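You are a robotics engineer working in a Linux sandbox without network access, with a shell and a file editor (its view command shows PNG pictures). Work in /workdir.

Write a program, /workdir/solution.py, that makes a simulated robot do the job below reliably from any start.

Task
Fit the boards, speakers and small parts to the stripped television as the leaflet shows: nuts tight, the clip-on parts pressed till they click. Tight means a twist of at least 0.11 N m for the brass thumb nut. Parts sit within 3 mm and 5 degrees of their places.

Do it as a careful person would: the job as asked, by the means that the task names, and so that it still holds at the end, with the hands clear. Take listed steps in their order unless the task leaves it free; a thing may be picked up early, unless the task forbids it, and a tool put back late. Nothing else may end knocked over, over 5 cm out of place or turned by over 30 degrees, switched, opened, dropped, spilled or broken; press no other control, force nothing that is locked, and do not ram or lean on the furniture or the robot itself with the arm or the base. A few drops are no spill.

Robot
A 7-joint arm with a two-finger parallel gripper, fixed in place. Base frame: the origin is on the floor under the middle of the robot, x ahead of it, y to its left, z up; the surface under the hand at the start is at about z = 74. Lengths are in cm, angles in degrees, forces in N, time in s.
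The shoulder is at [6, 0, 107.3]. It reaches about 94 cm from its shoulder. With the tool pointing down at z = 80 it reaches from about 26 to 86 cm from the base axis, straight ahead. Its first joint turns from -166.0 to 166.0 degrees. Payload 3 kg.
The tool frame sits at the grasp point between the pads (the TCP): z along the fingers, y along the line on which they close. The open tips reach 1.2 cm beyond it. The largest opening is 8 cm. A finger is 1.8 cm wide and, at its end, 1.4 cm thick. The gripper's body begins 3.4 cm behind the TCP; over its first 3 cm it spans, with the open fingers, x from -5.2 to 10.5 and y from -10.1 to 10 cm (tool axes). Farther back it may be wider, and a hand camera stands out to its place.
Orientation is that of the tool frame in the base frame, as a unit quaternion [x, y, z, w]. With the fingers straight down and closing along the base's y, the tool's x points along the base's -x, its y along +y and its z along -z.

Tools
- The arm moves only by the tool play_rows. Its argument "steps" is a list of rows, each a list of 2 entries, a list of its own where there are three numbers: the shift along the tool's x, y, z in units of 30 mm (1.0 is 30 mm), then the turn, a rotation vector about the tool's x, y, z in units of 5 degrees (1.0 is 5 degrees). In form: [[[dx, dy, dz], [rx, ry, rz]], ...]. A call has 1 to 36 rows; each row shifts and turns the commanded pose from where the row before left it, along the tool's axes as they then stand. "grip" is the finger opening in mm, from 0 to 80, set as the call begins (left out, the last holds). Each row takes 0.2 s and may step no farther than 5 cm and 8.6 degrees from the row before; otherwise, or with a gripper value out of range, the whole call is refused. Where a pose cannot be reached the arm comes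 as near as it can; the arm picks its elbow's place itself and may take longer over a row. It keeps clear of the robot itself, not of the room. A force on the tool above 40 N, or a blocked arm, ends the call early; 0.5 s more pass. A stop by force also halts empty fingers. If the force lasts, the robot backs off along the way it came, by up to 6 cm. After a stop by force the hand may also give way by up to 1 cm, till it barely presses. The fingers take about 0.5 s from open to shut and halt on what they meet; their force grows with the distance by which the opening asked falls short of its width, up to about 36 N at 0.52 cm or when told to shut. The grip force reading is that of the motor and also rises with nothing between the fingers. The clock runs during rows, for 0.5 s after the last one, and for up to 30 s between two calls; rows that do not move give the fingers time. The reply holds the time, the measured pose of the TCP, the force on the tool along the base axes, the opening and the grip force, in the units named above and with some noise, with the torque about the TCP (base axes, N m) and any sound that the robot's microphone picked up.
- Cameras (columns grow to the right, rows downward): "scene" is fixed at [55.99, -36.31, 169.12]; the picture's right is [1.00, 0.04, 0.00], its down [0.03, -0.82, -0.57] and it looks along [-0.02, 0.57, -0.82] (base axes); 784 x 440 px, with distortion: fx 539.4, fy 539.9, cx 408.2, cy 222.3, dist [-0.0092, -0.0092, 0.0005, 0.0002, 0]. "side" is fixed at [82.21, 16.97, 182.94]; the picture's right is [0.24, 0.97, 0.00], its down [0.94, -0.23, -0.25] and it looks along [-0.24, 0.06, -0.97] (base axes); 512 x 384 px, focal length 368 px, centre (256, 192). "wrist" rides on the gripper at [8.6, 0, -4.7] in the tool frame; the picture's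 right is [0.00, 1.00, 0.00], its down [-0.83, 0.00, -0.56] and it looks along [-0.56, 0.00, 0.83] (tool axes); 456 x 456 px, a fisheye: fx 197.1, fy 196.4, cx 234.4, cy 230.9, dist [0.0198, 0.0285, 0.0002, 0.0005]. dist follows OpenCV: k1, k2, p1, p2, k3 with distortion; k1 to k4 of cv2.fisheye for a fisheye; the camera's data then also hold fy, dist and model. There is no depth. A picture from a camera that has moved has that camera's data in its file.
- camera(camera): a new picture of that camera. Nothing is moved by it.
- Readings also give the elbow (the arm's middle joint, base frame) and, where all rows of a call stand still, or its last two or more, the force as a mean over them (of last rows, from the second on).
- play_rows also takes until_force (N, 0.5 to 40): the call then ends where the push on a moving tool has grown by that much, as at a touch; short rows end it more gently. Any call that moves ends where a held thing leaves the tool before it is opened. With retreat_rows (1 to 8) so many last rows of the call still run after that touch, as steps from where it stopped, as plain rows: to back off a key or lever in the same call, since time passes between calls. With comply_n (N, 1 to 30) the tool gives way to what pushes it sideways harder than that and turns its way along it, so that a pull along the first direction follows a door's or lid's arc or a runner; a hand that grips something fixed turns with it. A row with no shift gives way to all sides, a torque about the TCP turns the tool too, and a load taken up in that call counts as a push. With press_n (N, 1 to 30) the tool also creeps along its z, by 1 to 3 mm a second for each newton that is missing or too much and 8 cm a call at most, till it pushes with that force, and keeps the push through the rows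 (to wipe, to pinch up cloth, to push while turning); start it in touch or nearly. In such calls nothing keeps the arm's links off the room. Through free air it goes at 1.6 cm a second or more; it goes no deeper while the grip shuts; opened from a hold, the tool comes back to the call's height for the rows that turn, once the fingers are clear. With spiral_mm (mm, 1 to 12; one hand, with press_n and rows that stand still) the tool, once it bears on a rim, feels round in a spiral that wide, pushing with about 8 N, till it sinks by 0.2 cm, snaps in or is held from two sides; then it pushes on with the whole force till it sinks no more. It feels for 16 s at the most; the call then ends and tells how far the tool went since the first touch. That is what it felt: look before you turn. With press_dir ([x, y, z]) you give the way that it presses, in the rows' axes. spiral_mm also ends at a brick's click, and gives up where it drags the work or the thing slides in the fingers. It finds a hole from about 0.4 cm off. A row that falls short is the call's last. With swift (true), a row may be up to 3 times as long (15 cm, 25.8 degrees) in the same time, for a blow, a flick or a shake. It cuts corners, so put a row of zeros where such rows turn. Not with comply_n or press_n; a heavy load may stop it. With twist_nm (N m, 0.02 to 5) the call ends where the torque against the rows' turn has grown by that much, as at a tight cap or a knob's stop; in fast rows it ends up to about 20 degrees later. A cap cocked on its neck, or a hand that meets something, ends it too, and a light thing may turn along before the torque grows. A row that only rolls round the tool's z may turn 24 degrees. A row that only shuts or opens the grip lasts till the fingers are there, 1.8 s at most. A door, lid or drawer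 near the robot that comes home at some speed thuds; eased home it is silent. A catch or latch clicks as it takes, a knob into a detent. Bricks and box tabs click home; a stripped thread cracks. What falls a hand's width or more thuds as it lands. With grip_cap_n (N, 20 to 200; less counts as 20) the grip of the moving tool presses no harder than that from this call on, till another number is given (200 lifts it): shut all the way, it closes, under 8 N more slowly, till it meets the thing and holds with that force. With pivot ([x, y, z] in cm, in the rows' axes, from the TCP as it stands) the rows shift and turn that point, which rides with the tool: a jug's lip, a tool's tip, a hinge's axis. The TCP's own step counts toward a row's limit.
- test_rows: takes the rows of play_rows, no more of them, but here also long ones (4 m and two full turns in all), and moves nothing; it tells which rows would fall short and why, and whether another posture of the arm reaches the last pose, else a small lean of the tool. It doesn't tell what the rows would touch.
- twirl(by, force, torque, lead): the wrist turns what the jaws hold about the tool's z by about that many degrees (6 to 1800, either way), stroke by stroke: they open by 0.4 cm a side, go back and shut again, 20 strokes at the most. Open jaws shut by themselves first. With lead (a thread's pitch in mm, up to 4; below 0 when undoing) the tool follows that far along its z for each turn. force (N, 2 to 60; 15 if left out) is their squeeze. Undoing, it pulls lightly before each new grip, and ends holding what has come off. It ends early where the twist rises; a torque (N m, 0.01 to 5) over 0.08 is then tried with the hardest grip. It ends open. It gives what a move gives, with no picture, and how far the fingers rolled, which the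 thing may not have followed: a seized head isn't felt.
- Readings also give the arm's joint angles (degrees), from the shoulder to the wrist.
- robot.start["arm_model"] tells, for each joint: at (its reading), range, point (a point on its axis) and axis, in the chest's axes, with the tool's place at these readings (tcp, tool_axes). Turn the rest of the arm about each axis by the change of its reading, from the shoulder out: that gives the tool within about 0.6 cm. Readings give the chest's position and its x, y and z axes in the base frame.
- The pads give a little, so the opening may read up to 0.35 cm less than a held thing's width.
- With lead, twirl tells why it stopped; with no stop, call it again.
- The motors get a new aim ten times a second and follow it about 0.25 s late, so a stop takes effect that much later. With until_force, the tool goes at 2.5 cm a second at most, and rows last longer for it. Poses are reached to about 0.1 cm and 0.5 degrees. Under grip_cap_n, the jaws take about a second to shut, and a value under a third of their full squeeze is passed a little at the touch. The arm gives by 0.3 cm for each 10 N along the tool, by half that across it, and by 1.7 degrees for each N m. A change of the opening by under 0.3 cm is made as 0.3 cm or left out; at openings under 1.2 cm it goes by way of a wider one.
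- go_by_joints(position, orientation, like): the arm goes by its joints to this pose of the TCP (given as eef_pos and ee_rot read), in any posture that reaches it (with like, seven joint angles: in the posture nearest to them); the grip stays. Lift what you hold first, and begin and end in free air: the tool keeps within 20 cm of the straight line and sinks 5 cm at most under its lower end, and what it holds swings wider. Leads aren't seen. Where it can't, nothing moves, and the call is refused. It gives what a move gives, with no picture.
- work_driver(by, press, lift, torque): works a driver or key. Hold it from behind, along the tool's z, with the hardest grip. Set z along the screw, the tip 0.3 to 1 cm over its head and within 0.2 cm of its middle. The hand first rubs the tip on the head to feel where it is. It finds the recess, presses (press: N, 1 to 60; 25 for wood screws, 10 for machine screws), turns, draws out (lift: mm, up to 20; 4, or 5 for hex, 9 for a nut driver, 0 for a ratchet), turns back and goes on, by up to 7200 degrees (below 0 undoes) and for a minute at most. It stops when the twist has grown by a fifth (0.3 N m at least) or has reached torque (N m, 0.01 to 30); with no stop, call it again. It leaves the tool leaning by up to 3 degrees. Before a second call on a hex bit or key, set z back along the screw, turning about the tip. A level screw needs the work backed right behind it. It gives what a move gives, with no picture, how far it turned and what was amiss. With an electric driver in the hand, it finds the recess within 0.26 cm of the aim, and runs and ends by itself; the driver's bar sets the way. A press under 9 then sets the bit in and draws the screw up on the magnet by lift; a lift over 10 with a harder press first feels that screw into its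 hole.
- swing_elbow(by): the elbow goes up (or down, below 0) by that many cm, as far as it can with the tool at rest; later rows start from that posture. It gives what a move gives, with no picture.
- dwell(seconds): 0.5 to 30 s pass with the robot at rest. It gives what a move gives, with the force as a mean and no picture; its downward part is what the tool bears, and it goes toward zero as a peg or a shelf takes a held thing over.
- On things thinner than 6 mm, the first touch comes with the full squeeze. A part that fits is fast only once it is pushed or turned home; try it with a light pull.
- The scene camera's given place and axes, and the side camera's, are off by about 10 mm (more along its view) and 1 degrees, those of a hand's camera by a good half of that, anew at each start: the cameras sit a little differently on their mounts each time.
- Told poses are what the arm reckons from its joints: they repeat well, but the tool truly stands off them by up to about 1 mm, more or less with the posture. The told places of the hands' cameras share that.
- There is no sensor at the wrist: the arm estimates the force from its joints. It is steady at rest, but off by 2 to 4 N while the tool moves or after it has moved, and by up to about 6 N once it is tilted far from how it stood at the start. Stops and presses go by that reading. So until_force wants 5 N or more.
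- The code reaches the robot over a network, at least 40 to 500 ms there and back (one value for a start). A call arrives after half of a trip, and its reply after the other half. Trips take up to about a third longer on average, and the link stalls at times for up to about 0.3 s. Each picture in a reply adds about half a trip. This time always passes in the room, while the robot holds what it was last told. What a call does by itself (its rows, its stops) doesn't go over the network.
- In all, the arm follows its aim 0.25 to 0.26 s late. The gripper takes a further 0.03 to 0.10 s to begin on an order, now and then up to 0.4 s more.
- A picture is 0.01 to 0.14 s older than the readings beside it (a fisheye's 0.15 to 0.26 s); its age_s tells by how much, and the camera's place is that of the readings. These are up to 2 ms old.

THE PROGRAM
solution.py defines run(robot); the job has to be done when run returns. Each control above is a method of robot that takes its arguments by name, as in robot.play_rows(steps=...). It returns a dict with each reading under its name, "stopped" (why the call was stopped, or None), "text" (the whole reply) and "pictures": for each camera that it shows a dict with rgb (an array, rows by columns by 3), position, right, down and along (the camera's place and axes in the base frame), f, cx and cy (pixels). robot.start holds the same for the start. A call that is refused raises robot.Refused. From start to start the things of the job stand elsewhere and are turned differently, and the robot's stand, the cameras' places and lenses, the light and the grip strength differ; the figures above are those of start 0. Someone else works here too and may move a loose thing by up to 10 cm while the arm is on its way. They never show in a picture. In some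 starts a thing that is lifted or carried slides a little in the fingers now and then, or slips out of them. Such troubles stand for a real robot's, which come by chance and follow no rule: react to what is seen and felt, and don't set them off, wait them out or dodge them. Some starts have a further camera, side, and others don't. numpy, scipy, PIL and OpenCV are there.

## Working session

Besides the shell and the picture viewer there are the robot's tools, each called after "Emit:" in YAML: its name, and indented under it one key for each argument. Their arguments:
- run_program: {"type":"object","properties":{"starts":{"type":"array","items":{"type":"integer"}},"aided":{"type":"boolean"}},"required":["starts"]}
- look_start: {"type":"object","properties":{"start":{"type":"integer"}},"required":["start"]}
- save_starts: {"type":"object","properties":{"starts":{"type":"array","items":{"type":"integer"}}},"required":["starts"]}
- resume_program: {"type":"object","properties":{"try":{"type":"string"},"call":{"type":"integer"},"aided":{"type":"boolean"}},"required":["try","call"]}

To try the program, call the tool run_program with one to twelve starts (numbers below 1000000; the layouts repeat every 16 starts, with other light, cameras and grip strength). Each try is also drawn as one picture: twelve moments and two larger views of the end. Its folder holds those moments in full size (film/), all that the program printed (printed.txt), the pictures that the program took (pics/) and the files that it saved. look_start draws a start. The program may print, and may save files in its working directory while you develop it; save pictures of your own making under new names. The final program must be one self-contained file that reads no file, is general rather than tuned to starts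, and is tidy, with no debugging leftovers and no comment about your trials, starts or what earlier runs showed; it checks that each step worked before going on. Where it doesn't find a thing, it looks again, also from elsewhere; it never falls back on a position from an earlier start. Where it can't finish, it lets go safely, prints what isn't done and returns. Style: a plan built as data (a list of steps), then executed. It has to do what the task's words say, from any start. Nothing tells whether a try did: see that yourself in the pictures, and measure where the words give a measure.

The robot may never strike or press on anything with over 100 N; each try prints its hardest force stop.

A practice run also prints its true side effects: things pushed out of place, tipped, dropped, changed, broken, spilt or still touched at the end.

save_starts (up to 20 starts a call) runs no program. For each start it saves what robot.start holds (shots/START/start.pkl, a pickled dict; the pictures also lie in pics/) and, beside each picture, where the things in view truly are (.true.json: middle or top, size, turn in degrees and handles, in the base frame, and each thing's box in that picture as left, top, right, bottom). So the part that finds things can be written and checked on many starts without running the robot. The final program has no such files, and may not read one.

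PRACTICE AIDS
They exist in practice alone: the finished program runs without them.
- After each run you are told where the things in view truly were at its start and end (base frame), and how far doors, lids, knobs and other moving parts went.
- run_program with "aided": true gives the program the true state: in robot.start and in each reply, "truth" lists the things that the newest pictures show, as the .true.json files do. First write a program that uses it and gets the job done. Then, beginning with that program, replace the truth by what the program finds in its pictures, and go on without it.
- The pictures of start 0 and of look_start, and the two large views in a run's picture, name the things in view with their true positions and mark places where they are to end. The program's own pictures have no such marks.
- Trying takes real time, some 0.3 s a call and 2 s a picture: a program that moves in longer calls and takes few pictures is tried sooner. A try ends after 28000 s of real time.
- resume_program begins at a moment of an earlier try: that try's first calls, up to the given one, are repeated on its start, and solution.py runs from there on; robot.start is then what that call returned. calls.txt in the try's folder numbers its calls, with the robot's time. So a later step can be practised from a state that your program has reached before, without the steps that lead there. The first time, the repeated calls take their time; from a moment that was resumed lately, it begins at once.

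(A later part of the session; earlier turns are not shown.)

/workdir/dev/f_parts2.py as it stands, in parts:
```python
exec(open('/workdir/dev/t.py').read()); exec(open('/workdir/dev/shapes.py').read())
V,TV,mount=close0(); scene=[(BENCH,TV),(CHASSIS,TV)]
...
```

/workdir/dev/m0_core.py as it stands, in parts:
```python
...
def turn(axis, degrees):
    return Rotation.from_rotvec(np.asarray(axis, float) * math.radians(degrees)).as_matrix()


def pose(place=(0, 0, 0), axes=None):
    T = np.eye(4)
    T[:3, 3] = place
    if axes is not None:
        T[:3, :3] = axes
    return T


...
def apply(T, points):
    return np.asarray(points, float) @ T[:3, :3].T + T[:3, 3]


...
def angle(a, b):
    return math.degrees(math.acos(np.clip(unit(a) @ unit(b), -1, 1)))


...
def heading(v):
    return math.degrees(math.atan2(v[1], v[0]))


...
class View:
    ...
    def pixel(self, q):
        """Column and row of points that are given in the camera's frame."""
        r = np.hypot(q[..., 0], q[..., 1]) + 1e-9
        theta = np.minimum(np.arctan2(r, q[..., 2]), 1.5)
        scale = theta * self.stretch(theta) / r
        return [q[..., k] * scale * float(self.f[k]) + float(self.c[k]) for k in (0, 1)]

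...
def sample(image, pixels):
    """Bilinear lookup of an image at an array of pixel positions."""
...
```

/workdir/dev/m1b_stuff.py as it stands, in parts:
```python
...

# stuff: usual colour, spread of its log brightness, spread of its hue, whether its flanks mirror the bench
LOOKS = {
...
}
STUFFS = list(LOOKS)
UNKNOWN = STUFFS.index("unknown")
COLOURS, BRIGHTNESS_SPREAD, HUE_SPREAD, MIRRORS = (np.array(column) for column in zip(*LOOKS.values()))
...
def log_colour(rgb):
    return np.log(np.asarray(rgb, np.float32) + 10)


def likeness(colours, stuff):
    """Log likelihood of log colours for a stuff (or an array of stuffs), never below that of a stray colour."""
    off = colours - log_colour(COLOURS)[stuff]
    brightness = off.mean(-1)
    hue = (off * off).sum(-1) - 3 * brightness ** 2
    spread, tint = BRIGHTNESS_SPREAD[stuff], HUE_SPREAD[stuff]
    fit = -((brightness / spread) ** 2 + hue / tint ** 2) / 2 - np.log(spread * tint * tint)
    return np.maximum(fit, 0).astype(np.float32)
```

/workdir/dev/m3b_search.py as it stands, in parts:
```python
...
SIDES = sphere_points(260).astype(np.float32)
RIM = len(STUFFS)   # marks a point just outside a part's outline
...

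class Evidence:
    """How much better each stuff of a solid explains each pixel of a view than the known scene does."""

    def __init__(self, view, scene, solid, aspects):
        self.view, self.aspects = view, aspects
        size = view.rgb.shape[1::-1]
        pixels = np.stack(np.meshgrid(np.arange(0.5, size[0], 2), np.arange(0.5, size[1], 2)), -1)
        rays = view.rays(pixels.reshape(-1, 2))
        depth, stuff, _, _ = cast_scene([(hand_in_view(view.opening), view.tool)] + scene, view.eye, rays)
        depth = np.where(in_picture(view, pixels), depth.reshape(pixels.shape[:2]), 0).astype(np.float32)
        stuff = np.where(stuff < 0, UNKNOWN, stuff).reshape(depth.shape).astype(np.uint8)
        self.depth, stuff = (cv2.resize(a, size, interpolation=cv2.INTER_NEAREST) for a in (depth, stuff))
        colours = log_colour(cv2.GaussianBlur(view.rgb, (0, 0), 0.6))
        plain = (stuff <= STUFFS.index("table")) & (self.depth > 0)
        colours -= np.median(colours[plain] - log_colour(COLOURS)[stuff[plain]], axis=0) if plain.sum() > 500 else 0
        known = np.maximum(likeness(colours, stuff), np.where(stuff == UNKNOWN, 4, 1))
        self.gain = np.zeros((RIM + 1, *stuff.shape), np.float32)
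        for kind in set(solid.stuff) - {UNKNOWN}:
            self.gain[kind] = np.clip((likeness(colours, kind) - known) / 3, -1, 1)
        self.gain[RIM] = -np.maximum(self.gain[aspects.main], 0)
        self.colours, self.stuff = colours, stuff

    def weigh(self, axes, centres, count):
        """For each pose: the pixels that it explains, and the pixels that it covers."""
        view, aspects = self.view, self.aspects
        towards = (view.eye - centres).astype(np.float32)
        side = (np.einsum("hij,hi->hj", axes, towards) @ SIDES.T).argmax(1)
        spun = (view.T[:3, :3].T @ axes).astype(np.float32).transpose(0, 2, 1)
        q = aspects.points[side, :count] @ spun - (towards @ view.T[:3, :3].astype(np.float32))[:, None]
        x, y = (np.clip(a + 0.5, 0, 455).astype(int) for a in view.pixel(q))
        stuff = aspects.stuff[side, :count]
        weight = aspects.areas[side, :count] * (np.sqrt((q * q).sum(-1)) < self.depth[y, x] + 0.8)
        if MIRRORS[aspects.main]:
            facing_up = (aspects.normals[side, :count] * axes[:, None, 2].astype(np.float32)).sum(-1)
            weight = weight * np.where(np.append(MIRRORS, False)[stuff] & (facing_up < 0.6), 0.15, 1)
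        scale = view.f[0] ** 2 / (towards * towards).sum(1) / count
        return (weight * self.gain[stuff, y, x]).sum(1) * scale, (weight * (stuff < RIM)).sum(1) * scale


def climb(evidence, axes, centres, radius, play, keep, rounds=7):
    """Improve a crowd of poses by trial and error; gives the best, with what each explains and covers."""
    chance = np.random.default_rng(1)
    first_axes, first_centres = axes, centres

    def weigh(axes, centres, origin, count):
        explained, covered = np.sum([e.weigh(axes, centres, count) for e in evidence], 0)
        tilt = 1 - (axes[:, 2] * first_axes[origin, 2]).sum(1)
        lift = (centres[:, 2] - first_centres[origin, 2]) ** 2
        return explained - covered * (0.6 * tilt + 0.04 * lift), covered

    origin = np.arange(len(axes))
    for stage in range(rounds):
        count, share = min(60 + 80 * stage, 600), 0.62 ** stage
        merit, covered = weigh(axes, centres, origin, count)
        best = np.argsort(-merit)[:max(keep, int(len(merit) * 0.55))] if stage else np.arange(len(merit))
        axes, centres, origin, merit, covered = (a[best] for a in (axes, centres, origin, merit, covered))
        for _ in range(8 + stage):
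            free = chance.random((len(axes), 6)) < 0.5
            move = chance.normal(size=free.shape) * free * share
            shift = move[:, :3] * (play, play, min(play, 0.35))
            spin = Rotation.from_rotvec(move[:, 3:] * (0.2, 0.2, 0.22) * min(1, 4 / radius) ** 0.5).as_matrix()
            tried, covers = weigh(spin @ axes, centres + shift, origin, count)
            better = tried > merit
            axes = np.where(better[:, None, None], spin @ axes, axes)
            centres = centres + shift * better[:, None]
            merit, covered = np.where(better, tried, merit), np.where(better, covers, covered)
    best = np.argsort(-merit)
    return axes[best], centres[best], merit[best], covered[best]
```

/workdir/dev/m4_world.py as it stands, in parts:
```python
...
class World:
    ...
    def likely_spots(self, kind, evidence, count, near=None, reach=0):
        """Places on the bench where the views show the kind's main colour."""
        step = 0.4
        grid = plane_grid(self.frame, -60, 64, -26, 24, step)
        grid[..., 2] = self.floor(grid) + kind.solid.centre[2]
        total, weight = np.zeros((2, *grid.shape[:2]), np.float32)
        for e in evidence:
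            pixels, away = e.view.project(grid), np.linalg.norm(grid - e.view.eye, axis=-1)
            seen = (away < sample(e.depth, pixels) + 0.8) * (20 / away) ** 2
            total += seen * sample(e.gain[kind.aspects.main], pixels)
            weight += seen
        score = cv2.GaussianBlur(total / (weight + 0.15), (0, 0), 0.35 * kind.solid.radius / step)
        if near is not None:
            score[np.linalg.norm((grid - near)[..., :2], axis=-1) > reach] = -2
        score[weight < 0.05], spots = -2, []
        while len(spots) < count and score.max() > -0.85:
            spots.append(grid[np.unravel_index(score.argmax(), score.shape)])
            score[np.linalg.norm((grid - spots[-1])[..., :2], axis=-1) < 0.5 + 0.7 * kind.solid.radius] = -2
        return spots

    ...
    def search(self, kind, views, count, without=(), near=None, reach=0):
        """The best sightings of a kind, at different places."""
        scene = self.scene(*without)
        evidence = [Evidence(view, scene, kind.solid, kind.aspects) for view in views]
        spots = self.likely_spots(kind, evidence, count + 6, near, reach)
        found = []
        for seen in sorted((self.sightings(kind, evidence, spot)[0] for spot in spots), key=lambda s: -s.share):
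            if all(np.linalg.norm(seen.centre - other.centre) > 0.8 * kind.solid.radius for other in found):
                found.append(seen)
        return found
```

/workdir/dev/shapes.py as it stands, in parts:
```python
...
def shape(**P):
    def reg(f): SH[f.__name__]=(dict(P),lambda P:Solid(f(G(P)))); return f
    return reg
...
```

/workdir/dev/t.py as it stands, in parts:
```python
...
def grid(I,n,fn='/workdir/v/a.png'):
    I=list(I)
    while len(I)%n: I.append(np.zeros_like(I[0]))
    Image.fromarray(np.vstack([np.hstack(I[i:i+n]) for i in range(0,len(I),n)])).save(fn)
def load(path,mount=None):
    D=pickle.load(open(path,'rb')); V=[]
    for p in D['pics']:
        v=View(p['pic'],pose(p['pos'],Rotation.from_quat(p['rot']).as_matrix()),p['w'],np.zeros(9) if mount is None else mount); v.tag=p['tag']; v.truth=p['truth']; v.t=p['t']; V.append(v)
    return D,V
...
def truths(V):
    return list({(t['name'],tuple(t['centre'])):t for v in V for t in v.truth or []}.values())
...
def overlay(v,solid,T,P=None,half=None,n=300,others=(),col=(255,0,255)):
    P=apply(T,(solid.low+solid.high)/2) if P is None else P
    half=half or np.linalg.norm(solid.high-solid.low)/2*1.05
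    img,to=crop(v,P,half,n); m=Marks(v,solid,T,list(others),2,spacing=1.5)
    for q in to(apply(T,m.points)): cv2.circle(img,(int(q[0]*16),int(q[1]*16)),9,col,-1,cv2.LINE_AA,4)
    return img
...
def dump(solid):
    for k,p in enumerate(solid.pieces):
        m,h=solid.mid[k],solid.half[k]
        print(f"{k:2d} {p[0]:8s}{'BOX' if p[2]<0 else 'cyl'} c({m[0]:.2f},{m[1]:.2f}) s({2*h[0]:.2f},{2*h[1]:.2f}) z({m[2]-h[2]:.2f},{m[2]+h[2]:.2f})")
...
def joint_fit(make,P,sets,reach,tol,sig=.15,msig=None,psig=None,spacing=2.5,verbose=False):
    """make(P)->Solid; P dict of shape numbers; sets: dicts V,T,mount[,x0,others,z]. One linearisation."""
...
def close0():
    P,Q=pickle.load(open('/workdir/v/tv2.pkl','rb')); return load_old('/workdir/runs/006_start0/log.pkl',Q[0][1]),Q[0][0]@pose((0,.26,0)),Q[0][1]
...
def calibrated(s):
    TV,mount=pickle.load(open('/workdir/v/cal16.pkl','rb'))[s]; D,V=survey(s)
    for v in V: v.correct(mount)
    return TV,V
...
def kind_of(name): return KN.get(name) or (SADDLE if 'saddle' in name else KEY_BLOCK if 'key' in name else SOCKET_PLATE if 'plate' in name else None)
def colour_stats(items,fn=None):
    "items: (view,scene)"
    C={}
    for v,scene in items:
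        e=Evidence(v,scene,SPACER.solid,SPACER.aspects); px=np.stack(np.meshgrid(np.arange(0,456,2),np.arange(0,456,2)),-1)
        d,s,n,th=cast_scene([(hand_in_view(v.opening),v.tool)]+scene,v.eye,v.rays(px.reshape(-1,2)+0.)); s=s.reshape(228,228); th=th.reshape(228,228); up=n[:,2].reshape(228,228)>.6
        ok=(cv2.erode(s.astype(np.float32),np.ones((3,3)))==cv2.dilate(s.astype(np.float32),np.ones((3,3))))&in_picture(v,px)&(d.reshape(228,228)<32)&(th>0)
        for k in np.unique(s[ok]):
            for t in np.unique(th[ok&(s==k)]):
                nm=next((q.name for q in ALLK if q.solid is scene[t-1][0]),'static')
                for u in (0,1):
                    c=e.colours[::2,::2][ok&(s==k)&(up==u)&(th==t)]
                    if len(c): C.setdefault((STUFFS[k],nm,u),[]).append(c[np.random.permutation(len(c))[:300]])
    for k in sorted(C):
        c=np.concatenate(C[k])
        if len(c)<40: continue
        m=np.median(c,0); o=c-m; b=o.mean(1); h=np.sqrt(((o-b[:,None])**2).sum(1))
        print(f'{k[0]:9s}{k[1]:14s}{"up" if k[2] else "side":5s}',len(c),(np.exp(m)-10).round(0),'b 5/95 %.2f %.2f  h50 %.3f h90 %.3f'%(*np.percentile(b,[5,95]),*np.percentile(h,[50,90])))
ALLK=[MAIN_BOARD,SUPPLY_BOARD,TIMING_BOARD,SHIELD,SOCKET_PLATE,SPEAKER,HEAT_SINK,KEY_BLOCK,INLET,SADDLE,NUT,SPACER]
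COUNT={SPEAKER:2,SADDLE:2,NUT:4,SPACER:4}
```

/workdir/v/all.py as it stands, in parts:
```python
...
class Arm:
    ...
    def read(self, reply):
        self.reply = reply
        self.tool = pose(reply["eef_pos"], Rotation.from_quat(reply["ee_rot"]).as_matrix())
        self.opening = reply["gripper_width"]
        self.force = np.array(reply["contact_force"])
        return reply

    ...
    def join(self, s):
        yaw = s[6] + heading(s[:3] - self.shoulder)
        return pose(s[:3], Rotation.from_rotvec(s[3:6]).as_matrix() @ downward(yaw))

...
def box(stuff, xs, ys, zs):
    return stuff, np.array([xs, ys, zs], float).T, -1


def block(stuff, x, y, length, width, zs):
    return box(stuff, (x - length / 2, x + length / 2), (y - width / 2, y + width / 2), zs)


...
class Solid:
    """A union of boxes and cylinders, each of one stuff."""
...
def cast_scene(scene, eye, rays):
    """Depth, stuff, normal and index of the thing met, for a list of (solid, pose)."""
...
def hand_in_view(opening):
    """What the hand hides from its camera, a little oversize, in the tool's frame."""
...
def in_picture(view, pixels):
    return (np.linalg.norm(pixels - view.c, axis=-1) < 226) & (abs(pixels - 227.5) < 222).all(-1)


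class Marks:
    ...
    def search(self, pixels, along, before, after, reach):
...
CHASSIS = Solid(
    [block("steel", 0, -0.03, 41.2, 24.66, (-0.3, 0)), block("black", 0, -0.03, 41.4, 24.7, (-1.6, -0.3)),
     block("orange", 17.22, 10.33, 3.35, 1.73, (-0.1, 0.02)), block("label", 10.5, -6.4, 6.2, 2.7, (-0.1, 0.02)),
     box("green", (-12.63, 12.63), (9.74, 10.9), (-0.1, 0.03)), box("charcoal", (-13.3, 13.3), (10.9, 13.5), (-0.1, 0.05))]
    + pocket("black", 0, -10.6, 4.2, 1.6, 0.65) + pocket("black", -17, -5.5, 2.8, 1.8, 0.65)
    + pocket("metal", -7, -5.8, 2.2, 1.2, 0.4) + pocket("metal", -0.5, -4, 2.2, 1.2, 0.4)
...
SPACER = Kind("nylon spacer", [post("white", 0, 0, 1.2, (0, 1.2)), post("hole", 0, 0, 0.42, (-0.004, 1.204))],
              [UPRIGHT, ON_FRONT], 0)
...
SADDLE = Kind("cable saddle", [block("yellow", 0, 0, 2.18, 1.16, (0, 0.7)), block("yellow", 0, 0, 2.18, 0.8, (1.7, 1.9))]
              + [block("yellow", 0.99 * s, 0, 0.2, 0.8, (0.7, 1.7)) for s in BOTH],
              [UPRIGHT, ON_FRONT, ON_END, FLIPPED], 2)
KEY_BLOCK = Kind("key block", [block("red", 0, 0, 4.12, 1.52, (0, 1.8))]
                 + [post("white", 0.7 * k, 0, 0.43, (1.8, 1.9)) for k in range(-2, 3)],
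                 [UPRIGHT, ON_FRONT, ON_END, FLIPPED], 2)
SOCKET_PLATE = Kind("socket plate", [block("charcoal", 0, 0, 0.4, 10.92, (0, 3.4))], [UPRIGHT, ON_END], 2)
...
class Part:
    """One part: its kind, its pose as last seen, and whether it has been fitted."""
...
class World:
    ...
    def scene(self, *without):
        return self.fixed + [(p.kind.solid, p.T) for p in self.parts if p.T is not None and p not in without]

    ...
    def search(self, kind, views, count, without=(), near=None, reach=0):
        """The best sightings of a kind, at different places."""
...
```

```bash
cd /workdir; python - <<'E'
s=open('/workdir/dev/m1b_stuff.py').read()
old=s[s.index("# stuff: usual"):s.index("STUFFS = ")]
new='''# stuff: usual colour when it faces up, spread of its log brightness and of its hue, whether it mirrors
LOOKS = {
    "mat": ((75, 110, 96), 0.25, 0.05, False), "table": ((105, 131, 156), 0.25, 0.05, False),
    "steel": ((162, 168, 172), 0.3, 0.05, False), "metal": ((150, 152, 148), 0.35, 0.06, True),
    "black": ((13, 13, 14), 0.35, 0.07, False), "charcoal": ((46, 47, 47), 0.3, 0.055, False),
    "grey": ((80, 82, 81), 0.25, 0.05, False), "white": ((200, 200, 188), 0.25, 0.05, False),
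    "brass": ((165, 130, 50), 0.35, 0.13, True), "yellow": ((160, 125, 35), 0.3, 0.2, False),
    "orange": ((160, 115, 38), 0.25, 0.15, False), "red": ((70, 38, 40), 0.25, 0.13, False),
    "green": ((76, 106, 76), 0.25, 0.08, False), "blue": ((52, 78, 120), 0.25, 0.13, False),
    "tan": ((143, 126, 83), 0.25, 0.08, False), "wood": ((135, 115, 80), 0.3, 0.1, False),
    "hole": ((35, 38, 35), 0.5, 0.15, False), "label": ((175, 180, 185), 0.4, 0.05, False),
    "paper": ((165, 160, 140), 0.4, 0.06, False), "unknown": ((90, 90, 90), 0.8, 0.35, False),
}
'''
s=s.replace(old,new)
old=s[s.index("def likeness"):]
new='''def likeness(colours, stuff, flank):
    """Log likelihood of log colours for stuffs that face up or aside; a stray colour gets 0."""
    off = colours - log_colour(COLOURS)[stuff]
    brightness = off.mean(-1)
    hue = (off * off).sum(-1) - 3 * brightness ** 2
    spread, tint = BRIGHTNESS_SPREAD[stuff] + 0.06 * flank, HUE_SPREAD[stuff] + 0.02 * flank
    fit = -(((brightness + 0.45 * flank) / spread) ** 2 + hue / tint ** 2) / 2 - np.log(spread * tint * tint)
    return np.maximum(fit, 0).astype(np.float32)
'''
s=s.replace(old,new)
open('/workdir/dev/m1b_stuff.py','w').write(s)
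s=open('/workdir/dev/m3b_search.py').read()
old=s[s.index("class Evidence"):s.index("def climb")]
new='''class Evidence:
    """How much better each stuff of a kind explains each pixel of a view than the known scene does."""

    def __init__(self, view, scene, kind):
        self.view, self.aspects = view, kind.aspects
        size = view.rgb.shape[1::-1]
        pixels = np.stack(np.meshgrid(np.arange(0.5, size[0], 2), np.arange(0.5, size[1], 2)), -1)
        rays = view.rays(pixels.reshape(-1, 2))
        depth, stuff, normal, _ = cast_scene([(hand_in_view(view.opening), view.tool)] + scene, view.eye, rays)
        maps = depth, np.where(stuff < 0, UNKNOWN, stuff), normal[:, 2] < 0.5
        depth, stuff, flank = (a.reshape(pixels.shape[:2]).repeat(2, 0).repeat(2, 1) for a in maps)
        self.depth = np.where(in_picture(view, pixels).repeat(2, 0).repeat(2, 1), depth, 0).astype(np.float32)
        colours = log_colour(cv2.GaussianBlur(view.rgb, (0, 0), 0.6))
        plain = (stuff <= STUFFS.index("table")) & ~flank & (self.depth > 0)
        if plain.sum() > 500:
            colours -= np.median(colours[plain] - log_colour(COLOURS)[stuff[plain]], axis=0)
        known = np.maximum(likeness(colours, stuff, flank), np.where(stuff == UNKNOWN, 4, 1))
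        self.gain = np.zeros((RIM + 1, 2, *stuff.shape), np.float32)
        for own, aside in itertools.product(set(kind.solid.stuff) - {UNKNOWN}, (0, 1)):
            self.gain[own, aside] = np.clip((likeness(colours, own, aside) - known) / 3, -1, 1)
        self.gain[RIM] = -np.maximum(self.gain[self.aspects.main].max(0), 0)
        self.colours = colours

    def weigh(self, axes, centres, count):
        """For each pose: the pixels that it explains, and the pixels that it covers."""
        view, aspects = self.view, self.aspects
        axes, towards, camera = (a.astype(np.float32) for a in (axes, view.eye - centres, view.T[:3, :3]))
        side = ((towards[:, None] @ axes)[:, 0] @ SIDES.T).argmax(1)
        q = aspects.points[side, :count] @ (axes.transpose(0, 2, 1) @ camera) - (towards @ camera)[:, None]
        x, y = (np.clip(a + 0.5, 0, len(self.depth) - 1).astype(int) for a in view.pixel(q))
        stuff, flank = aspects.stuff[side, :count], (aspects.normals[side, :count] @ axes[:, 2, :, None])[..., 0] < 0.5
        weight = aspects.areas[side, :count] * (np.sqrt((q * q).sum(-1)) < self.depth[y, x] + 0.8)
        weight = weight * np.where(np.append(MIRRORS, False)[stuff] & flank, 0.2, 1)
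        scale = view.f[0] ** 2 / (towards * towards).sum(1) / count
        return (weight * self.gain[stuff, flank * 1, y, x]).sum(1) * scale, (weight * (stuff < RIM)).sum(1) * scale


'''
s=s.replace(old,new)
open('/workdir/dev/m3b_search.py','w').write(s)
s=open('/workdir/dev/m4_world.py').read()
s=s.replace("Evidence(view, scene, kind.solid, kind.aspects)","Evidence(view, scene, kind)").replace("sample(e.gain[kind.aspects.main], pixels)","sample(e.gain[kind.aspects.main].max(0), pixels)")
open('/workdir/dev/m4_world.py','w').write(s)
s=open('/workdir/dev/t.py').read()
s=s.replace("Evidence(v,scene,SPACER.solid,SPACER.aspects)","Evidence(v,scene,SPACER)")
open('/workdir/dev/t.py','w').write(s)
E
cat > /tmp/a.py <<'E'
exec(open('/workdir/dev/t.py').read())
P=dict(te=-23.6,tw=-24.1,tr=66,m0=-45,m1=45,mf=-20.6,mb=13,mz=-1.62,tz=-2.42,g0=-20,g1=20,gf=-21.9,gb=-20.6,gz=-2.38,r0=49.5,r1=65.5,rf=1.2,rz=-1.62,s0=-37.5,s1=-32.3,s2=31.8,s3=37.2,sw=.8,sy=7,sl=8,sz=-.62,h0=40.8,h1=41.8,hw=.4,hy=-12,hl=6.6,hz=-.62)
def make(P):
    g=type('P',(),P)
    return Solid([box("table", (-85, g.tr), (g.te, 50), (-5, g.tz)), box("wood", (-85, g.tr), (g.tw, g.te), (-5, g.tz)),
     box("mat", (g.m0,g.m1), (g.mf,g.mb), (g.mz-.05, g.mz)),box("wood", (g.m0,g.m1), (g.mf,g.mb), (g.tz, g.mz-.05)), box("grey", (g.g0,g.g1), (g.gf,g.gb), (-2.5, g.gz)),
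     box("mat", (g.r0,g.r1), (g.rf, 32), (g.rz-.05,g.rz)),box("wood", (g.r0,g.r1), (g.rf, 32), (g.tz,g.rz-.05))]
    + [block("wood", x, g.sy, g.sw, g.sl, (g.mz,g.sz)) for x in (g.s0,g.s1,g.s2,g.s3)]
    + [block("wood", x, g.hy, g.hw, g.hl, (g.mz,g.hz)) for x in (g.h0,g.h1)])
sets=[]
for s in (2,4,6,9,12,14):
    TV,V=calibrated(s); sets.append(dict(V=V[1:6]+V[7:10],T=TV,mount=pickle.load(open('v/cal16.pkl','rb'))[s][1],others=[(CHASSIS,TV)]))
V,TV,mount=close0(); sets.append(dict(V=V[24::2],T=TV,mount=mount,others=[(CHASSIS,TV)]))
for k,(r,tol) in enumerate(((7,3),(5,2),(4,1.3),(3,1),(2,.7))): P=joint_fit(make,P,sets,r,tol,sig=.2,msig=[1e-6]*9,psig=[1e-6]*6,spacing=5,verbose=k>2)
v=sets[0]['V']; grid([overlay(v[k],make(P),sets[0]['T'],apply(sets[0]['T'],(u,-5,-1.6)),22,700,[(CHASSIS,sets[0]['T'])]) for k,u in((0,-36),(4,42))],2)
E
time python /tmp/a.py
```

```text
med 0.341 te=-24.14 tw=-24.14 tr=66.95 m0=-44.93 m1=44.98 mf=-20.58 mb=13.31 mz=-1.64 tz=-2.44 g0=-20.00 g1=19.99 gf=-21.79 gb=-20.62 gz=-2.44 r0=49.79 r1=67.08 rf=1.73 rz=-2.43 s0=-37.60 s1=-32.38 s2=31.87 s3=37.08 sw=0.75 sy=6.57 sl=7.64? sz=-0.61 h0=40.80 h1=41.31 hw=0.02 hy=-12.05 hl=7.04? hz=-0.77
med 0.308 te=-24.14 tw=-24.14 tr=66.96 m0=-44.92 m1=44.98 mf=-20.57 mb=13.31 mz=-1.64 tz=-2.45 g0=-20.00 g1=19.99 gf=-21.79 gb=-20.62 gz=-2.44 r0=49.79 r1=67.16 rf=1.73 rz=-2.43 s0=-37.60 s1=-32.38 s2=31.87 s3=37.08 sw=0.76 sy=6.55 sl=7.60? sz=-0.61 h0=40.80 h1=41.30 hw=-0.01 hy=-12.06 hl=7.05? hz=-0.75
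real	0m14.902s
user	0m27.487s
sys	0m0.302s
```

View /workdir/v/a.png

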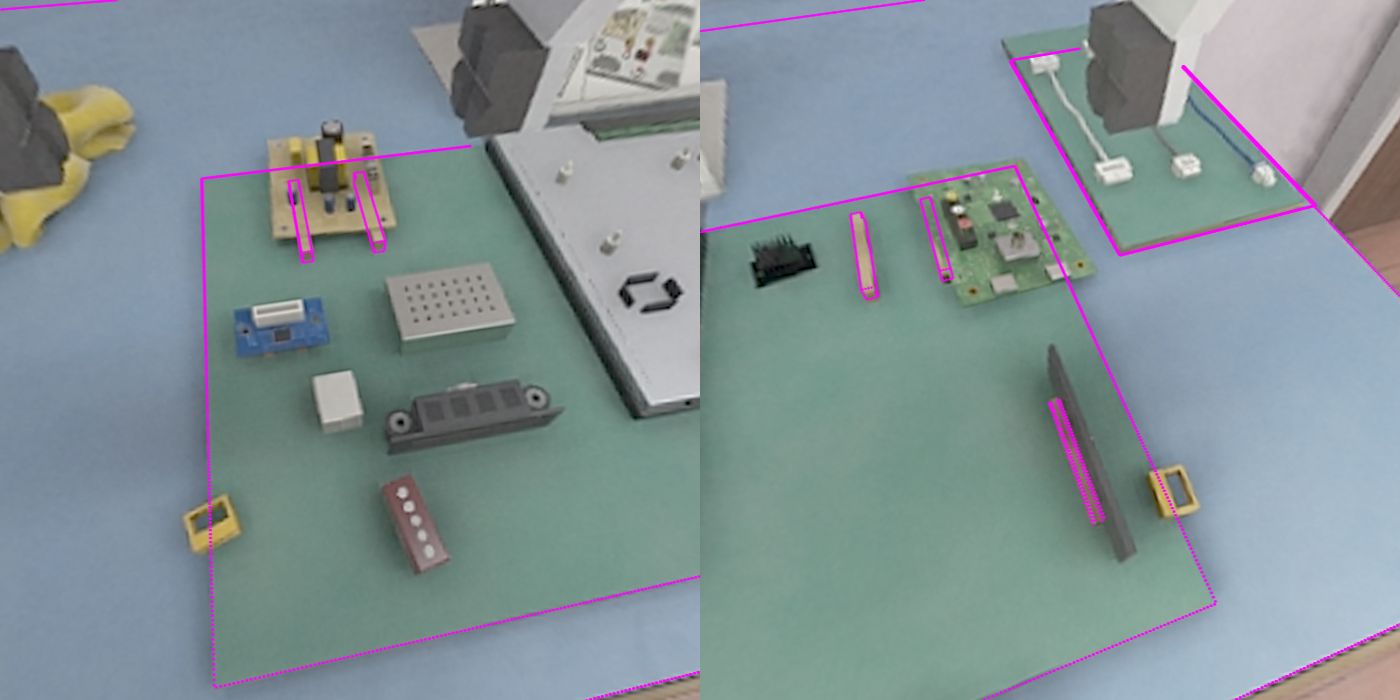

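```bash
cd /workdir; cat > dev/m2c_parts.py <<'E'
TABLE_TOP, MAT_TOP = -2.43, -1.63
BENCH = Solid(
    [box("table", (-85, 67), (-24.15, 50), (-5, TABLE_TOP)), box("wood", (-85, 67), (-24.6, -24.15), (-5, TABLE_TOP)),
     block("grey", 0, -21.2, 40, 1.2, (-2.5, TABLE_TOP + 0.01))]
    + [block(stuff, *outline, zs) for outline in ((0, -3.6, 90, 34), (58.4, 19, 17.2, 34.6))
       for stuff, zs in (("mat", (MAT_TOP - 0.05, MAT_TOP)), ("wood", (TABLE_TOP, MAT_TOP - 0.05)))]
    + [block("wood", x, 6.6, 0.8, 7.8, (MAT_TOP, MAT_TOP + 1)) for x in (-37.6, -32.4, 31.9, 37.1)]
    + [block("wood", x, -3.4, 0.6, 3, (MAT_TOP, MAT_TOP + 1)) for x in (-40.9, -39.1)]
    + [block("wood", x, -12.05, 0.5, 7, (MAT_TOP, MAT_TOP + 0.9)) for x in (41.05, 42.1)]
    + [box("unknown", (x - 1.5, x + 1.5), (y, 34), (MAT_TOP, -0.9)) for x, y in ((52.5, 8), (58.3, 6.7), (63.8, 4))])
E
cat > dev/c_find.py <<'E'
exec(open('/workdir/dev/t.py').read())
import os
from multiprocessing import Pool
for k in ALLK: k.aspects
def one(s):
    TV,V=calibrated(s); W=World(TV); tr=truths(V); t0=time.time(); lines=[]
    for kind in ALLK:
        n=COUNT.get(kind,1); F=W.search(kind,V[0:6],n); mine=[t for t in tr if kind_of(t['name']) is kind]; txt=''
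        for f in F[:n]:
            W.parts.append(Part(kind,f.T)); txt+=f' {f.share:.2f}'
            if mine:
                t=min(mine,key=lambda t:np.linalg.norm(f.centre-t['centre'])); e=f.centre-t['centre']; tilt=angle(f.T[:3,2],Z)
                dt=abs(tilt-t['tilt']); dt=min(dt,abs(180-tilt-t['tilt'])) if kind is SPACER else dt
                dy=(heading(f.T[:3,0])-t['yaw']+90*(kind is SOCKET_PLATE)); per=360/kind.folds if kind.folds else 1e-9; dy=(dy+per/2)%per-per/2
                if (np.linalg.norm(e)>.55 and (len(mine)==n or np.linalg.norm(e)<3)) or (np.linalg.norm(e)<3 and (dt>14 or abs(dy)>12)): txt+=f'[{e.round(1)} t{tilt:.0f}/{t["tilt"]} y{dy:.0f}]'
        lines.append(f'{kind.name[:6]}{txt}'+(f' |{F[n].share:.2f}' if len(F)>n and F[n].share>.1 else ''))
    print(s,f'{time.time()-t0:.0f}s','; '.join(lines),flush=True)
    return [(p.kind.name,p.T) for p in W.parts]
if __name__=='__main__':
    ss=[int(a) for a in sys.argv[1:]] or range(16)
    with Pool(2) as p: R=p.map(one,ss,1)
    if len(ss)==16: pickle.dump(R,open('v/found16.pkl','wb'))
E
export OMP_NUM_THREADS=1 OPENBLAS_NUM_THREADS=1; time python dev/c_find.py
```

```text
0 30s main b 0.76 |0.45; supply 0.41 |0.19; timing 0.75 |0.55; tin sh 0.71[[40.6 -9.9 -1. ] t24/0 y-82] |0.70; socket 0.45 |0.34; speake 0.87 0.35[[21.2 35.8 -0.2] t98/90 y106] |0.26; heat s 0.69 |0.11; key bl 0.69; mains  0.69[[15.9 -4.6  0.2] t171/90 y-46] |0.69; cable  0.45 0.37 |0.34; thumb  0.30[[-9.2 52.8 -1.7] t33/0 y0] 0.29[[-13.3  50.6  -1.5] t28/0 y0] 0.27[[-13.   49.5  -1. ] t24/0 y-0] 0.26[[-8.8 51.5 -1.4] t33/0 y0] |0.24; nylon  0.43[[-9.4 24.5 -0.8] t102/0 y-0] 0.41[[-7.9 22.4  0.3] t94/0 y-0] 0.35[[30.3 20.6 -1.3] t3/0 y-0] 0.35[[29.1 21.1 -1.3] t4/0 y0] |0.35
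1 31s main b 0.47[[0.1 0.2 0.3] t6/11 y-177] |0.30; supply 0.32[[-0.4 -0.4  0.3] t2/9 y-3]; timing 0.71[[-0.3 -0.1  0.4] t6/0 y5] |0.43; tin sh 0.71[[ 15.2 -36.5  -1.2] t18/0 y-58] |0.70; socket 0.44 |0.33; speake 0.60[[ 21.9 -16.   -1.5] t72/0 y6] 0.41[[ 22.9 -29.1  -1. ] t73/0 y2] |0.38; heat s 0.52[[-2.9 65.8 -0.4] t161/0 y8] |0.46; key bl 0.38 |0.14; mains  0.88 |0.71; cable  0.49 0.46 |0.44; thumb  0.32[[ 0.1 29.6  0. ] t89/0 y0] 0.31[[30.7 53.6 -0.6] t18/0 y0] 0.25[[31.6 50.8 -0.5] t24/0 y-0] 0.24[[32.6 51.8 -0.9] t27/0 y0] |0.23; nylon  0.44[[35.3 -9.1 -1.4] t4/0 y0] 0.39[[34.9  5.1 -1.3] t6/0 y0] 0.37[[33.7 -9.3 -0.7] t93/0 y-0] 0.36[[ 34.2 -11.5  -0.8] t4/0 y-0] |0.34
2 30s main b 0.71 |0.22; supply 0.38 |0.11; timing 0.76 |0.42; tin sh 0.70[[31.4 -1.1 -0.6] t21/0 y-0] |0.69; socket 0.44 |0.39; speake 0.67[[16.  37.7 -0.6] t112/90 y-24] 0.49[[12.1 43.4 -0.3] t75/90 y-17] |0.44; heat s 0.49 |0.45; key bl 0.58 |0.19; mains  0.73[[37.6  1.2 -1.1] t76/90 y90] |0.68; cable  0.46 0.33 |0.33; thumb  0.33[[-18.5  59.3  -1.4] t96/0 y-0] 0.31[[-14.6  61.5  -1.8] t30/0 y0] 0.26[[-8.2 64.8 -1.8] t32/0 y-0] 0.26[[-13.7  60.3  -1.4] t22/0 y-0] |0.23; nylon  0.40[[-5.2 23.4  0.5] t95/0 y-0] 0.40[[-4.1 24.6  1.2] t4/0 y0] 0.40[[ 4.7 23.6 -0. ] t8/0 y0] 0.39[[ 3.8 23.6 -0.1] t17/0 y-0] |0.35
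3 30s main b 0.76 |0.27; supply 0.56 |0.13; timing 0.75 |0.51; tin sh 0.72[[ 40.4 -13.2  -0.2] t16/0 y18] |0.71; socket 0.61 |0.36; speake 0.47[[30.1  5.4 -1.2] t101/0 y-169] 0.36[[36.7  0.6 -1.1] t87/0 y-173] |0.30; heat s 0.59[[ 7.6  4.9 -0. ] t160/0 y74] |0.51; key bl 0.51; mains  0.75[[ 56.4 -18.2  -0.6] t179/90 y-0] |0.72; cable  0.47 0.44 |0.41; thumb  0.31[[-10.5  48.4  -1.1] t70/0 y0] 0.27[[-7.8 47.1 -1.1] t18/0 y0] 0.27[[ 1.6 55.8 -1.7] t61/0 y-0] 0.26[[-3.2 51.4 -1.8] t14/0 y-0] |0.22; nylon  0.43[[42.7  5.2 -1.4] t6/0 y0] 0.41[[-6.4 29.3 -0.7] t7/0 y-0] 0.41[[41.3  4.9 -1.1] t4/0 y-0] 0.41[[21.5 29.2 -1.3] t3/0 y0] |0.38
4 29s main b 0.56[[-0.4  0.4  0.3] t3/9 y13] |0.24; supply 0.38[[ 0.4  0.4 -0.4] t10/0 y-2] |0.11; timing 0.77 |0.48; tin sh 0.70[[29.5  0.5 -0.1] t19/0 y30] |0.70; socket 0.42 |0.29; speake 0.79 0.48[[40.1 -1.3 -1.6] t101/0 y10] |0.44; heat s 0.57[[ 0.1  0.2 -0.3] t17/0 y0] |0.34; key bl 0.61 |0.12; mains  0.68[[ 46.3 -11.1   0.2] t178/90 y31] |0.67; cable  0.39 0.38 |0.37; thumb  0.28[[-23.   70.   -1.6] t24/0 y-0] 0.28[[-12.5  75.1  -1.7] t35/0 y0] 0.27[[-13.   73.9  -1.5] t31/0 y0] 0.26[[-24.4  67.   -1.4] t25/0 y0] |0.23; nylon  0.41[[-9.8 23.8  0. ] t76/0 y-0] 0.39[[ 0.5 25.1 -0.7] t15/0 y-0] 0.38[[-1.  23.6 -1.2] t99/0 y-0] 0.35[[-0.1 20.9 -0.8] t4/0 y-0] |0.34
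5 30s main b 0.71 |0.25; supply 0.45[[-0.1 -0.4 -0.1] t13/8 y-12] |0.16; timing 0.75 |0.51; tin sh 0.72[[26.  -2.9 -0.9] t16/0 y-69] |0.71; socket 0.44 |0.36; speake 0.88 0.41[[ 5.8 43.3 -0.5] t110/0 y98] |0.35; heat s 0.41[[ 0.1  0.  -0.3] t20/0 y6] |0.39; key bl 0.49 |0.16; mains  0.72[[ 66.2 -29.7  -1.1] t170/90 y-10] |0.71; cable  0.44 0.40 |0.36; thumb  0.30[[-16.8  60.   -0.2] t21/0 y0] 0.29[[-14.6  59.2  -0.3] t22/0 y0] 0.26[[-5.  68.3 -0.8] t25/0 y0] 0.24[[-14.7  60.9  -0.9] t31/0 y-0] |0.21; nylon  0.45[[30.8 22.1 -0.6] t7/0 y-0] 0.40[[-6.3 19.   0.1] t80/0 y0] 0.39[[35.  19.1 -1.5] t89/0 y-0] 0.38[[35.2 17.5 -1.5] t8/0 y0] |0.38
6 30s main b 0.79 |0.29; supply 0.46[[ 0.2  0.4 -0.7] t1/0 y-2] |0.16; timing 0.69[[ 0.  -0.5  0.6] t7/0 y5] |0.52; tin sh 0.76[[33.2 -5.3 -0.6] t13/0 y3] |0.75; socket 0.53 |0.42; speake 0.31[[ 8.9 41.7 -0.3] t71/0 y-8] 0.19[[45.   0.2 -0.4] t115/0 y-16] |0.19; heat s 0.63[[ 0.1 -0.  -0.4] t88/0 y3] |0.38; key bl 0.34 |0.22; mains  0.74[[ 58.  -23.8  -0.8] t99/90 y30] |0.73; cable  0.48 0.44 |0.44; thumb  0.37[[-13.9  64.8  -0.9] t16/0 y0] 0.30[[-16.1  61.2  -0.5] t20/0 y-0] 0.25[[-4.2 69.4 -0.3] t151/0 y0] 0.18[[-13.5  62.9  -0.9] t91/0 y-0] |0.14; nylon  0.56[[26.3 21.3 -1.2] t7/0 y-0] 0.44[[17.8 32.9 -1.4] t4/0 y-0] 0.42[[25.  22.7 -1.4] t3/0 y-0] 0.42[[-16.2  26.8  -0.9] t3/0 y-0] |0.41
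7 30s main b 0.66 |0.32; supply 0.54 |0.18; timing 0.76 |0.53; tin sh 0.71[[ 45.1 -30.8  -0.3] t18/0 y1] |0.70; socket 0.43 |0.30; speake 0.82 0.67[[34.5 -4.2 -1.4] t100/0 y-166] |0.50; heat s 0.41; key bl 0.56; mains  0.69[[2.7 6.  0.6] t92/90 y15] |0.69; cable  0.46 0.41 |0.38; thumb  0.31[[-8.  51.5 -1.3] t21/0 y-0] 0.25[[-7.1 52.2 -1.5] t100/0 y-0] 0.22[[-2.6 54.4 -1.5] t16/0 y0] 0.20[[-2.7 53.  -1.3] t10/0 y-0] |0.19; nylon  0.43[[-3.8 38.3  0.1] t92/0 y0] 0.38[[16.8 35.  -1.4] t4/0 y0] 0.38[[-2.8 38.4  0. ] t11/0 y-0] 0.33[[24.  27.  -0.9] t86/0 y-0] |0.32
8 30s main b 0.79 |0.31; supply 0.51[[-0.  -0.8  0.3] t7/8 y0] |0.21; timing 0.70 |0.45; tin sh 0.75[[ 39.2 -14.7  -0.2] t16/0 y-7] |0.74; socket 0.52 |0.43; speake 0.51[[29.3  6.7 -1. ] t99/0 y4] 0.42[[35.6  1.7 -1. ] t81/0 y6] |0.35; heat s 0.52 |0.34; key bl 0.47; mains  0.76[[ 56.7 -22.9  -0.6] t177/90 y18] |0.72; cable  0.45 0.42 |0.37; thumb  0.32[[-12.   62.6  -0.9] t31/90 y-0] 0.31[[-1.8 68.  -0.7] t23/90 y-0] 0.26[[-12.9  59.6  -0.4] t22/90 y0] 0.26[[-12.3  61.3  -0.8] t28/90 y-0] |0.24; nylon  0.40[[11.8 22.5  0.1] t5/0 y-0] 0.38[[-4.7 22.7  1.2] t88/0 y-0] 0.36[[ 8.2 21.3  0. ] t6/0 y-0] 0.35[[10.1 20.5  0.1] t6/0 y0] |0.32
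9 30s main b 0.79 |0.50; supply 0.40[[-0.1 -0.4  0.1] t3/8 y-173] |0.13; timing 0.76 |0.41; tin sh 0.69[[29.   1.6 -0.8] t18/0 y4] |0.67; socket 0.58 |0.47; speake 0.83 0.51[[38.  -0.7 -1.2] t94/0 y-179] |0.35; heat s 0.35 |0.11; key bl 0.64 |0.12; mains  0.87 |0.71; cable  0.47 0.36 |0.32; thumb  0.32[[ 0.3 62.7 -1.6] t23/0 y-0] 0.31[[-12.   54.6  -1. ] t19/0 y0] 0.28[[-12.1  55.8  -1.6] t32/0 y-0] 0.28[[-8.7 57.4 -1.8] t70/0 y0] |0.26; nylon  0.41[[22.8 29.9 -1.4] t3/0 y0] 0.40[[-5.  27.5 -0.7] t95/0 y0] 0.37[[-4.3 24.8 -0.8] t7/0 y0] 0.37[[-5.7 26.8 -0.8] t16/0 y-0] |0.36
10 30s main b 0.81 |0.21; supply 0.49 |0.16; timing 0.73 |0.27; tin sh 0.72[[ 45.3 -13.3  -1. ] t22/0 y88] |0.69; socket 0.44 |0.39; speake 0.87 0.59[[39.1 -2.5 -1.6] t106/0 y176] |0.48; heat s 0.62 |0.16; key bl 0.28; mains  0.73[[ 56.4 -13.3  -1.1] t176/90 y-61] |0.73; cable  0.47 0.44 |0.38; thumb  0.30[[-8.5 54.9 -0.5] t20/0 y-0] 0.30[[-8.3 56.6 -1. ] t29/0 y-0] 0.27[[ 2.1 63.3 -0.8] t32/0 y0] 0.25[[-4.9 57.7 -1.1] t17/0 y0] |0.25; nylon  0.42[[ 7.7 24.   0.1] t3/0 y0] 0.40[[ 5.9 21.8 -0.1] t22/0 y0] 0.39[[ 6.9 22.5 -0.1] t16/0 y0] 0.37[[-8.8 24.8  0.9] t99/0 y-0] |0.36
11 30s main b 0.81 |0.24; supply 0.50; timing 0.71 |0.33; tin sh 0.72[[ 22.6 -25.5  -1.1] t22/0 y3] |0.69; socket 0.63 |0.46; speake 0.62[[ 26.  -17.2  -1.4] t70/0 y5] 0.56[[35.2 23.7 -0.6] t79/0 y152] |0.36; heat s 0.49[[-16.8  54.2   0.3] t165/0 y-78] |0.49; key bl 0.62 |0.10; mains  0.70[[-7.9 -8.8  0.3] t91/90 y23] |0.68; cable  0.46 0.40 |0.39; thumb  0.28[[27.7 40.6 -1.6] t28/0 y-0] 0.27[[32.2 40.3 -1.9] t27/0 y-0] 0.25[[31.5 38.4 -1.6] t18/0 y0] 0.25[[30.6 37.6 -0.9] t76/0 y-0] |0.23; nylon  0.42[[10.9 18.1  0.1] t94/0 y0] 0.42[[14.5 20.9  0. ] t89/0 y-0] 0.38[[18.7 28.7 -0.1] t12/0 y-0] 0.36[[13.8 17.8 -0.8] t10/0 y-0] |0.33
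12 29s main b 0.79 |0.35; supply 0.33 |0.13; timing 0.73; tin sh 0.70[[32.  -2.  -0.2] t24/0 y10] |0.70; socket 0.65 |0.48; speake 0.80 0.36[[-2.7 49.1  0. ] t97/0 y-134] |0.27; heat s 0.56 |0.26; key bl 0.54 |0.23; mains  0.71[[ 57.6 -17.5  -0.5] t173/90 y-48] |0.70; cable  0.47 0.42 |0.42; thumb  0.52[[ 17.5 -21.7  -1. ] t79/0 y0] 0.37[[-8.9 50.  -1.7] t80/0 y-0] 0.32[[-11.8  47.3  -1. ] t21/0 y-0] 0.30[[-11.9  48.6  -1.5] t21/0 y-0] |0.30; nylon  0.41[[-0.  27.7 -0. ] t10/0 y-0] 0.39[[ 1.1 29.5 -0.2] t79/0 y-0] 0.37[[-0.6 26.2  0. ] t9/0 y-0] 0.36[[-5.8 27.5 -0.8] t4/0 y0] |0.36
13 30s main b 0.74 |0.24; supply 0.31[[ 0.4  1.  -0.9] t9/0 y-13] |0.18; timing 0.73 |0.50; tin sh 0.71[[ 43.1 -12.7  -0.3] t25/0 y7] |0.70; socket 0.42 |0.41; speake 0.83[[ 0.   0.2 -0.2] t178/0 y179] 0.81 |0.61; heat s 0.51; key bl 0.54; mains  0.69[[41.  -1.3 -0.6] t176/90 y53] |0.68; cable  0.47 0.38 |0.37; thumb  0.32[[-23.8  62.3  -1.1] t21/0 y-0] 0.30[[-20.7  65.9  -1.6] t68/0 y-0] 0.24[[-11.5  70.6  -1.4] t34/0 y-0] 0.23[[-17.7  65.9  -1.5] t31/0 y0] |0.22; nylon  0.44[[-10.2  27.3   0.1] t80/0 y0] 0.37[[-1.5 25.5 -0.8] t10/0 y-0] 0.37[[-0.8 24.  -0.8] t5/0 y0] 0.36[[ 2.6 24.4  0.2] t88/0 y0] |0.36
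14 31s main b 0.63 |0.40; supply 0.52 |0.15; timing 0.75 |0.51; tin sh 0.74[[31.1 -1.1 -0.6] t17/0 y30] |0.71; socket 0.65 |0.40; speake 0.79 0.51[[-2.7 40.2 -0.9] t96/0 y60] |0.51; heat s 0.53 |0.42; key bl 0.80; mains  0.69[[  2.3 -15.    0.3] t170/90 y86] |0.69; cable  0.48 0.45 |0.37; thumb  0.31[[-6.  53.3 -0.2] t21/90 y0] 0.27[[-6.2 54.4 -0.9] t20/90 y-0] 0.22[[-1.8 57.7 -0.9] t31/90 y-0] 0.20[[-1.5 55.5 -0.5] t9/90 y-0] |0.20; nylon  0.41[[ 0.2 18.7 -0.8] t6/0 y-0] 0.41[[ 1.2 19.1 -0.8] t16/0 y-0] 0.41[[-1.8 19.4  0.1] t15/0 y0] 0.40[[35.4 22.  -1.3] t3/0 y-0] |0.39
15 30s main b 0.76 |0.29; supply 0.44[[-0.2 -0.1 -0.2] t4/0 y178] |0.15; timing 0.75 |0.47; tin sh 0.78[[ 35.4 -16.3  -0.7] t16/0 y4] |0.75; socket 0.44 |0.42; speake 0.85 0.46[[33.2  3.1 -0.9] t81/0 y-158] |0.30; heat s 0.56 |0.50; key bl 0.42; mains  0.70[[34.5  6.  -0.5] t177/90 y60] |0.70; cable  0.48 0.42 |0.39; thumb  0.30[[-3.8 50.9 -0.8] t27/0 y0] 0.28[[-3.7 49.8 -0.3] t21/0 y-0] 0.23[[ 2.1 54.3 -0.4] t147/0 y-0] 0.22[[ 2.3 52.9 -0.4] t34/0 y-0] |0.20; nylon  0.42[[ 9.1 25.1 -0.8] t4/0 y0] 0.41[[-13.1  24.9   0.7] t91/0 y0] 0.40[[ 8.1 26.6 -0.8] t15/0 y-0] 0.40[[11.1 26.1 -0.6] t3/0 y0] |0.40
real	4m7.985s
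user	7m50.024s
sys	0m8.361s
```

```bash
cd /workdir; export OMP_NUM_THREADS=1 OPENBLAS_NUM_THREADS=1; cat > /tmp/a.py <<'E'
exec(open('/workdir/dev/t.py').read())
F=pickle.load(open('v/found16.pkl','rb')); items=[]; sh={}
for s in range(16):
    TV,V=calibrated(s); W=World(TV)
    for t in truths(V):
        k=kind_of(t['name']); 
        if k is None or t['tilt']>3 : continue
        T=pose(axes=turn(Z,t['yaw']-90*(k is SOCKET_PLATE))); T[:3,3]=np.array(t['centre'])+[0,.15,0]-T[:3,:3]@k.solid.centre; W.parts.append(Part(k,T))
    for n,T in F[s]:
        for k in (SADDLE,KEY_BLOCK):
            if n==k.name: W.parts.append(Part(k,T))
    items+=[(v,W.scene()) for v in V[1:6:2]+V[11:13]]
colour_stats(items)
E
python /tmp/a.py | grep -v unknown
```

```text
black    heat sink     side  793 [5. 7. 8.] b 5/95 -0.30 0.55  h50 0.053 h90 0.114
black    heat sink     up    1413 [13. 15. 16.] b 5/95 -0.42 0.69  h50 0.043 h90 0.109
black    static        side  2197 [28. 30. 31.] b 5/95 -0.77 0.36  h50 0.026 h90 0.060
black    static        up    773 [40. 42. 44.] b 5/95 -0.29 0.30  h50 0.020 h90 0.043
blue     timing board  up    896 [ 37.  67. 112.] b 5/95 -0.16 0.15  h50 0.053 h90 0.143
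brass    thumb nut     side  107 [86. 82. 31.] b 5/95 -0.56 0.73  h50 0.115 h90 0.278
brass    thumb nut     up    293 [174. 152.  73.] b 5/95 -0.66 0.39  h50 0.066 h90 0.182
charcoal main board    side  60 [19. 22. 18.] b 5/95 -0.09 0.27  h50 0.036 h90 0.060
charcoal speaker       side  1506 [40. 43. 43.] b 5/95 -0.67 0.28  h50 0.024 h90 0.081
charcoal speaker       up    4291 [50. 52. 53.] b 5/95 -0.23 0.20  h50 0.015 h90 0.029
charcoal static        up    7680 [47. 50. 49.] b 5/95 -0.26 0.70  h50 0.024 h90 0.054
charcoal supply board  side  188 [32. 31. 27.] b 5/95 -0.26 0.28  h50 0.100 h90 0.185
charcoal supply board  up    74 [53. 53. 49.] b 5/95 -0.07 0.08  h50 0.078 h90 0.130
green    main board    up    851 [ 73. 103.  73.] b 5/95 -0.28 0.16  h50 0.048 h90 0.100
green    static        up    1980 [47. 74. 55.] b 5/95 -0.21 0.27  h50 0.035 h90 0.077
grey     static        up    4844 [72. 77. 80.] b 5/95 -0.20 0.16  h50 0.011 h90 0.026
label    static        up    7661 [169. 176. 184.] b 5/95 -0.40 0.24  h50 0.014 h90 0.028
mat      static        up    24000 [ 74. 111. 100.] b 5/95 -0.28 0.16  h50 0.018 h90 0.042
metal    main board    side  71 [56. 72. 55.] b 5/95 -0.23 0.52  h50 0.047 h90 0.122
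metal    main board    up    67 [112. 116. 111.] b 5/95 -0.31 0.13  h50 0.027 h90 0.053
metal    static        side  865 [120. 128. 130.] b 5/95 -0.45 0.34  h50 0.023 h90 0.055
metal    static        up    1054 [108. 111. 110.] b 5/95 -0.26 0.37  h50 0.020 h90 0.039
metal    tin shield    side  3642 [58. 78. 70.] b 5/95 -0.21 0.63  h50 0.034 h90 0.130
metal    tin shield    up    5492 [131. 132. 132.] b 5/95 -0.23 0.17  h50 0.018 h90 0.044
orange   static        up    451 [153. 115.  38.] b 5/95 -0.09 0.11  h50 0.059 h90 0.136
red      key block     side  63 [49. 34. 31.] b 5/95 -0.48 0.60  h50 0.131 h90 0.241
red      key block     up    467 [87. 56. 57.] b 5/95 -0.22 0.48  h50 0.052 h90 0.181
steel    static        up    19927 [150. 157. 163.] b 5/95 -0.28 0.31  h50 0.014 h90 0.033
table    static        up    22699 [109. 135. 156.] b 5/95 -0.41 0.29  h50 0.036 h90 0.239
tan      supply board  up    1194 [151. 135.  87.] b 5/95 -0.24 0.14  h50 0.041 h90 0.089
white    nylon spacer  side  130 [104. 107.  99.] b 5/95 -0.74 0.54  h50 0.027 h90 0.090
white    nylon spacer  up    45 [155. 161. 155.] b 5/95 -0.85 0.24  h50 0.022 h90 0.048
white    static        side  724 [120. 122. 115.] b 5/95 -0.31 0.35  h50 0.017 h90 0.037
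white    static        up    428 [153. 157. 148.] b 5/95 -0.23 0.21  h50 0.017 h90 0.037
white    timing board  side  104 [143. 145. 139.] b 5/95 -0.19 0.25  h50 0.011 h90 0.027
white    timing board  up    46 [163. 164. 153.] b 5/95 -0.21 0.06  h50 0.013 h90 0.027
wood     static        side  1496 [69. 63. 40.] b 5/95 -0.47 0.56  h50 0.044 h90 0.316
wood     static        up    524 [71. 66. 54.] b 5/95 -0.29 0.58  h50 0.124 h90 0.188
yellow   supply board  side  164 [124. 104.  20.] b 5/95 -0.31 0.41  h50 0.118 h90 0.291
```

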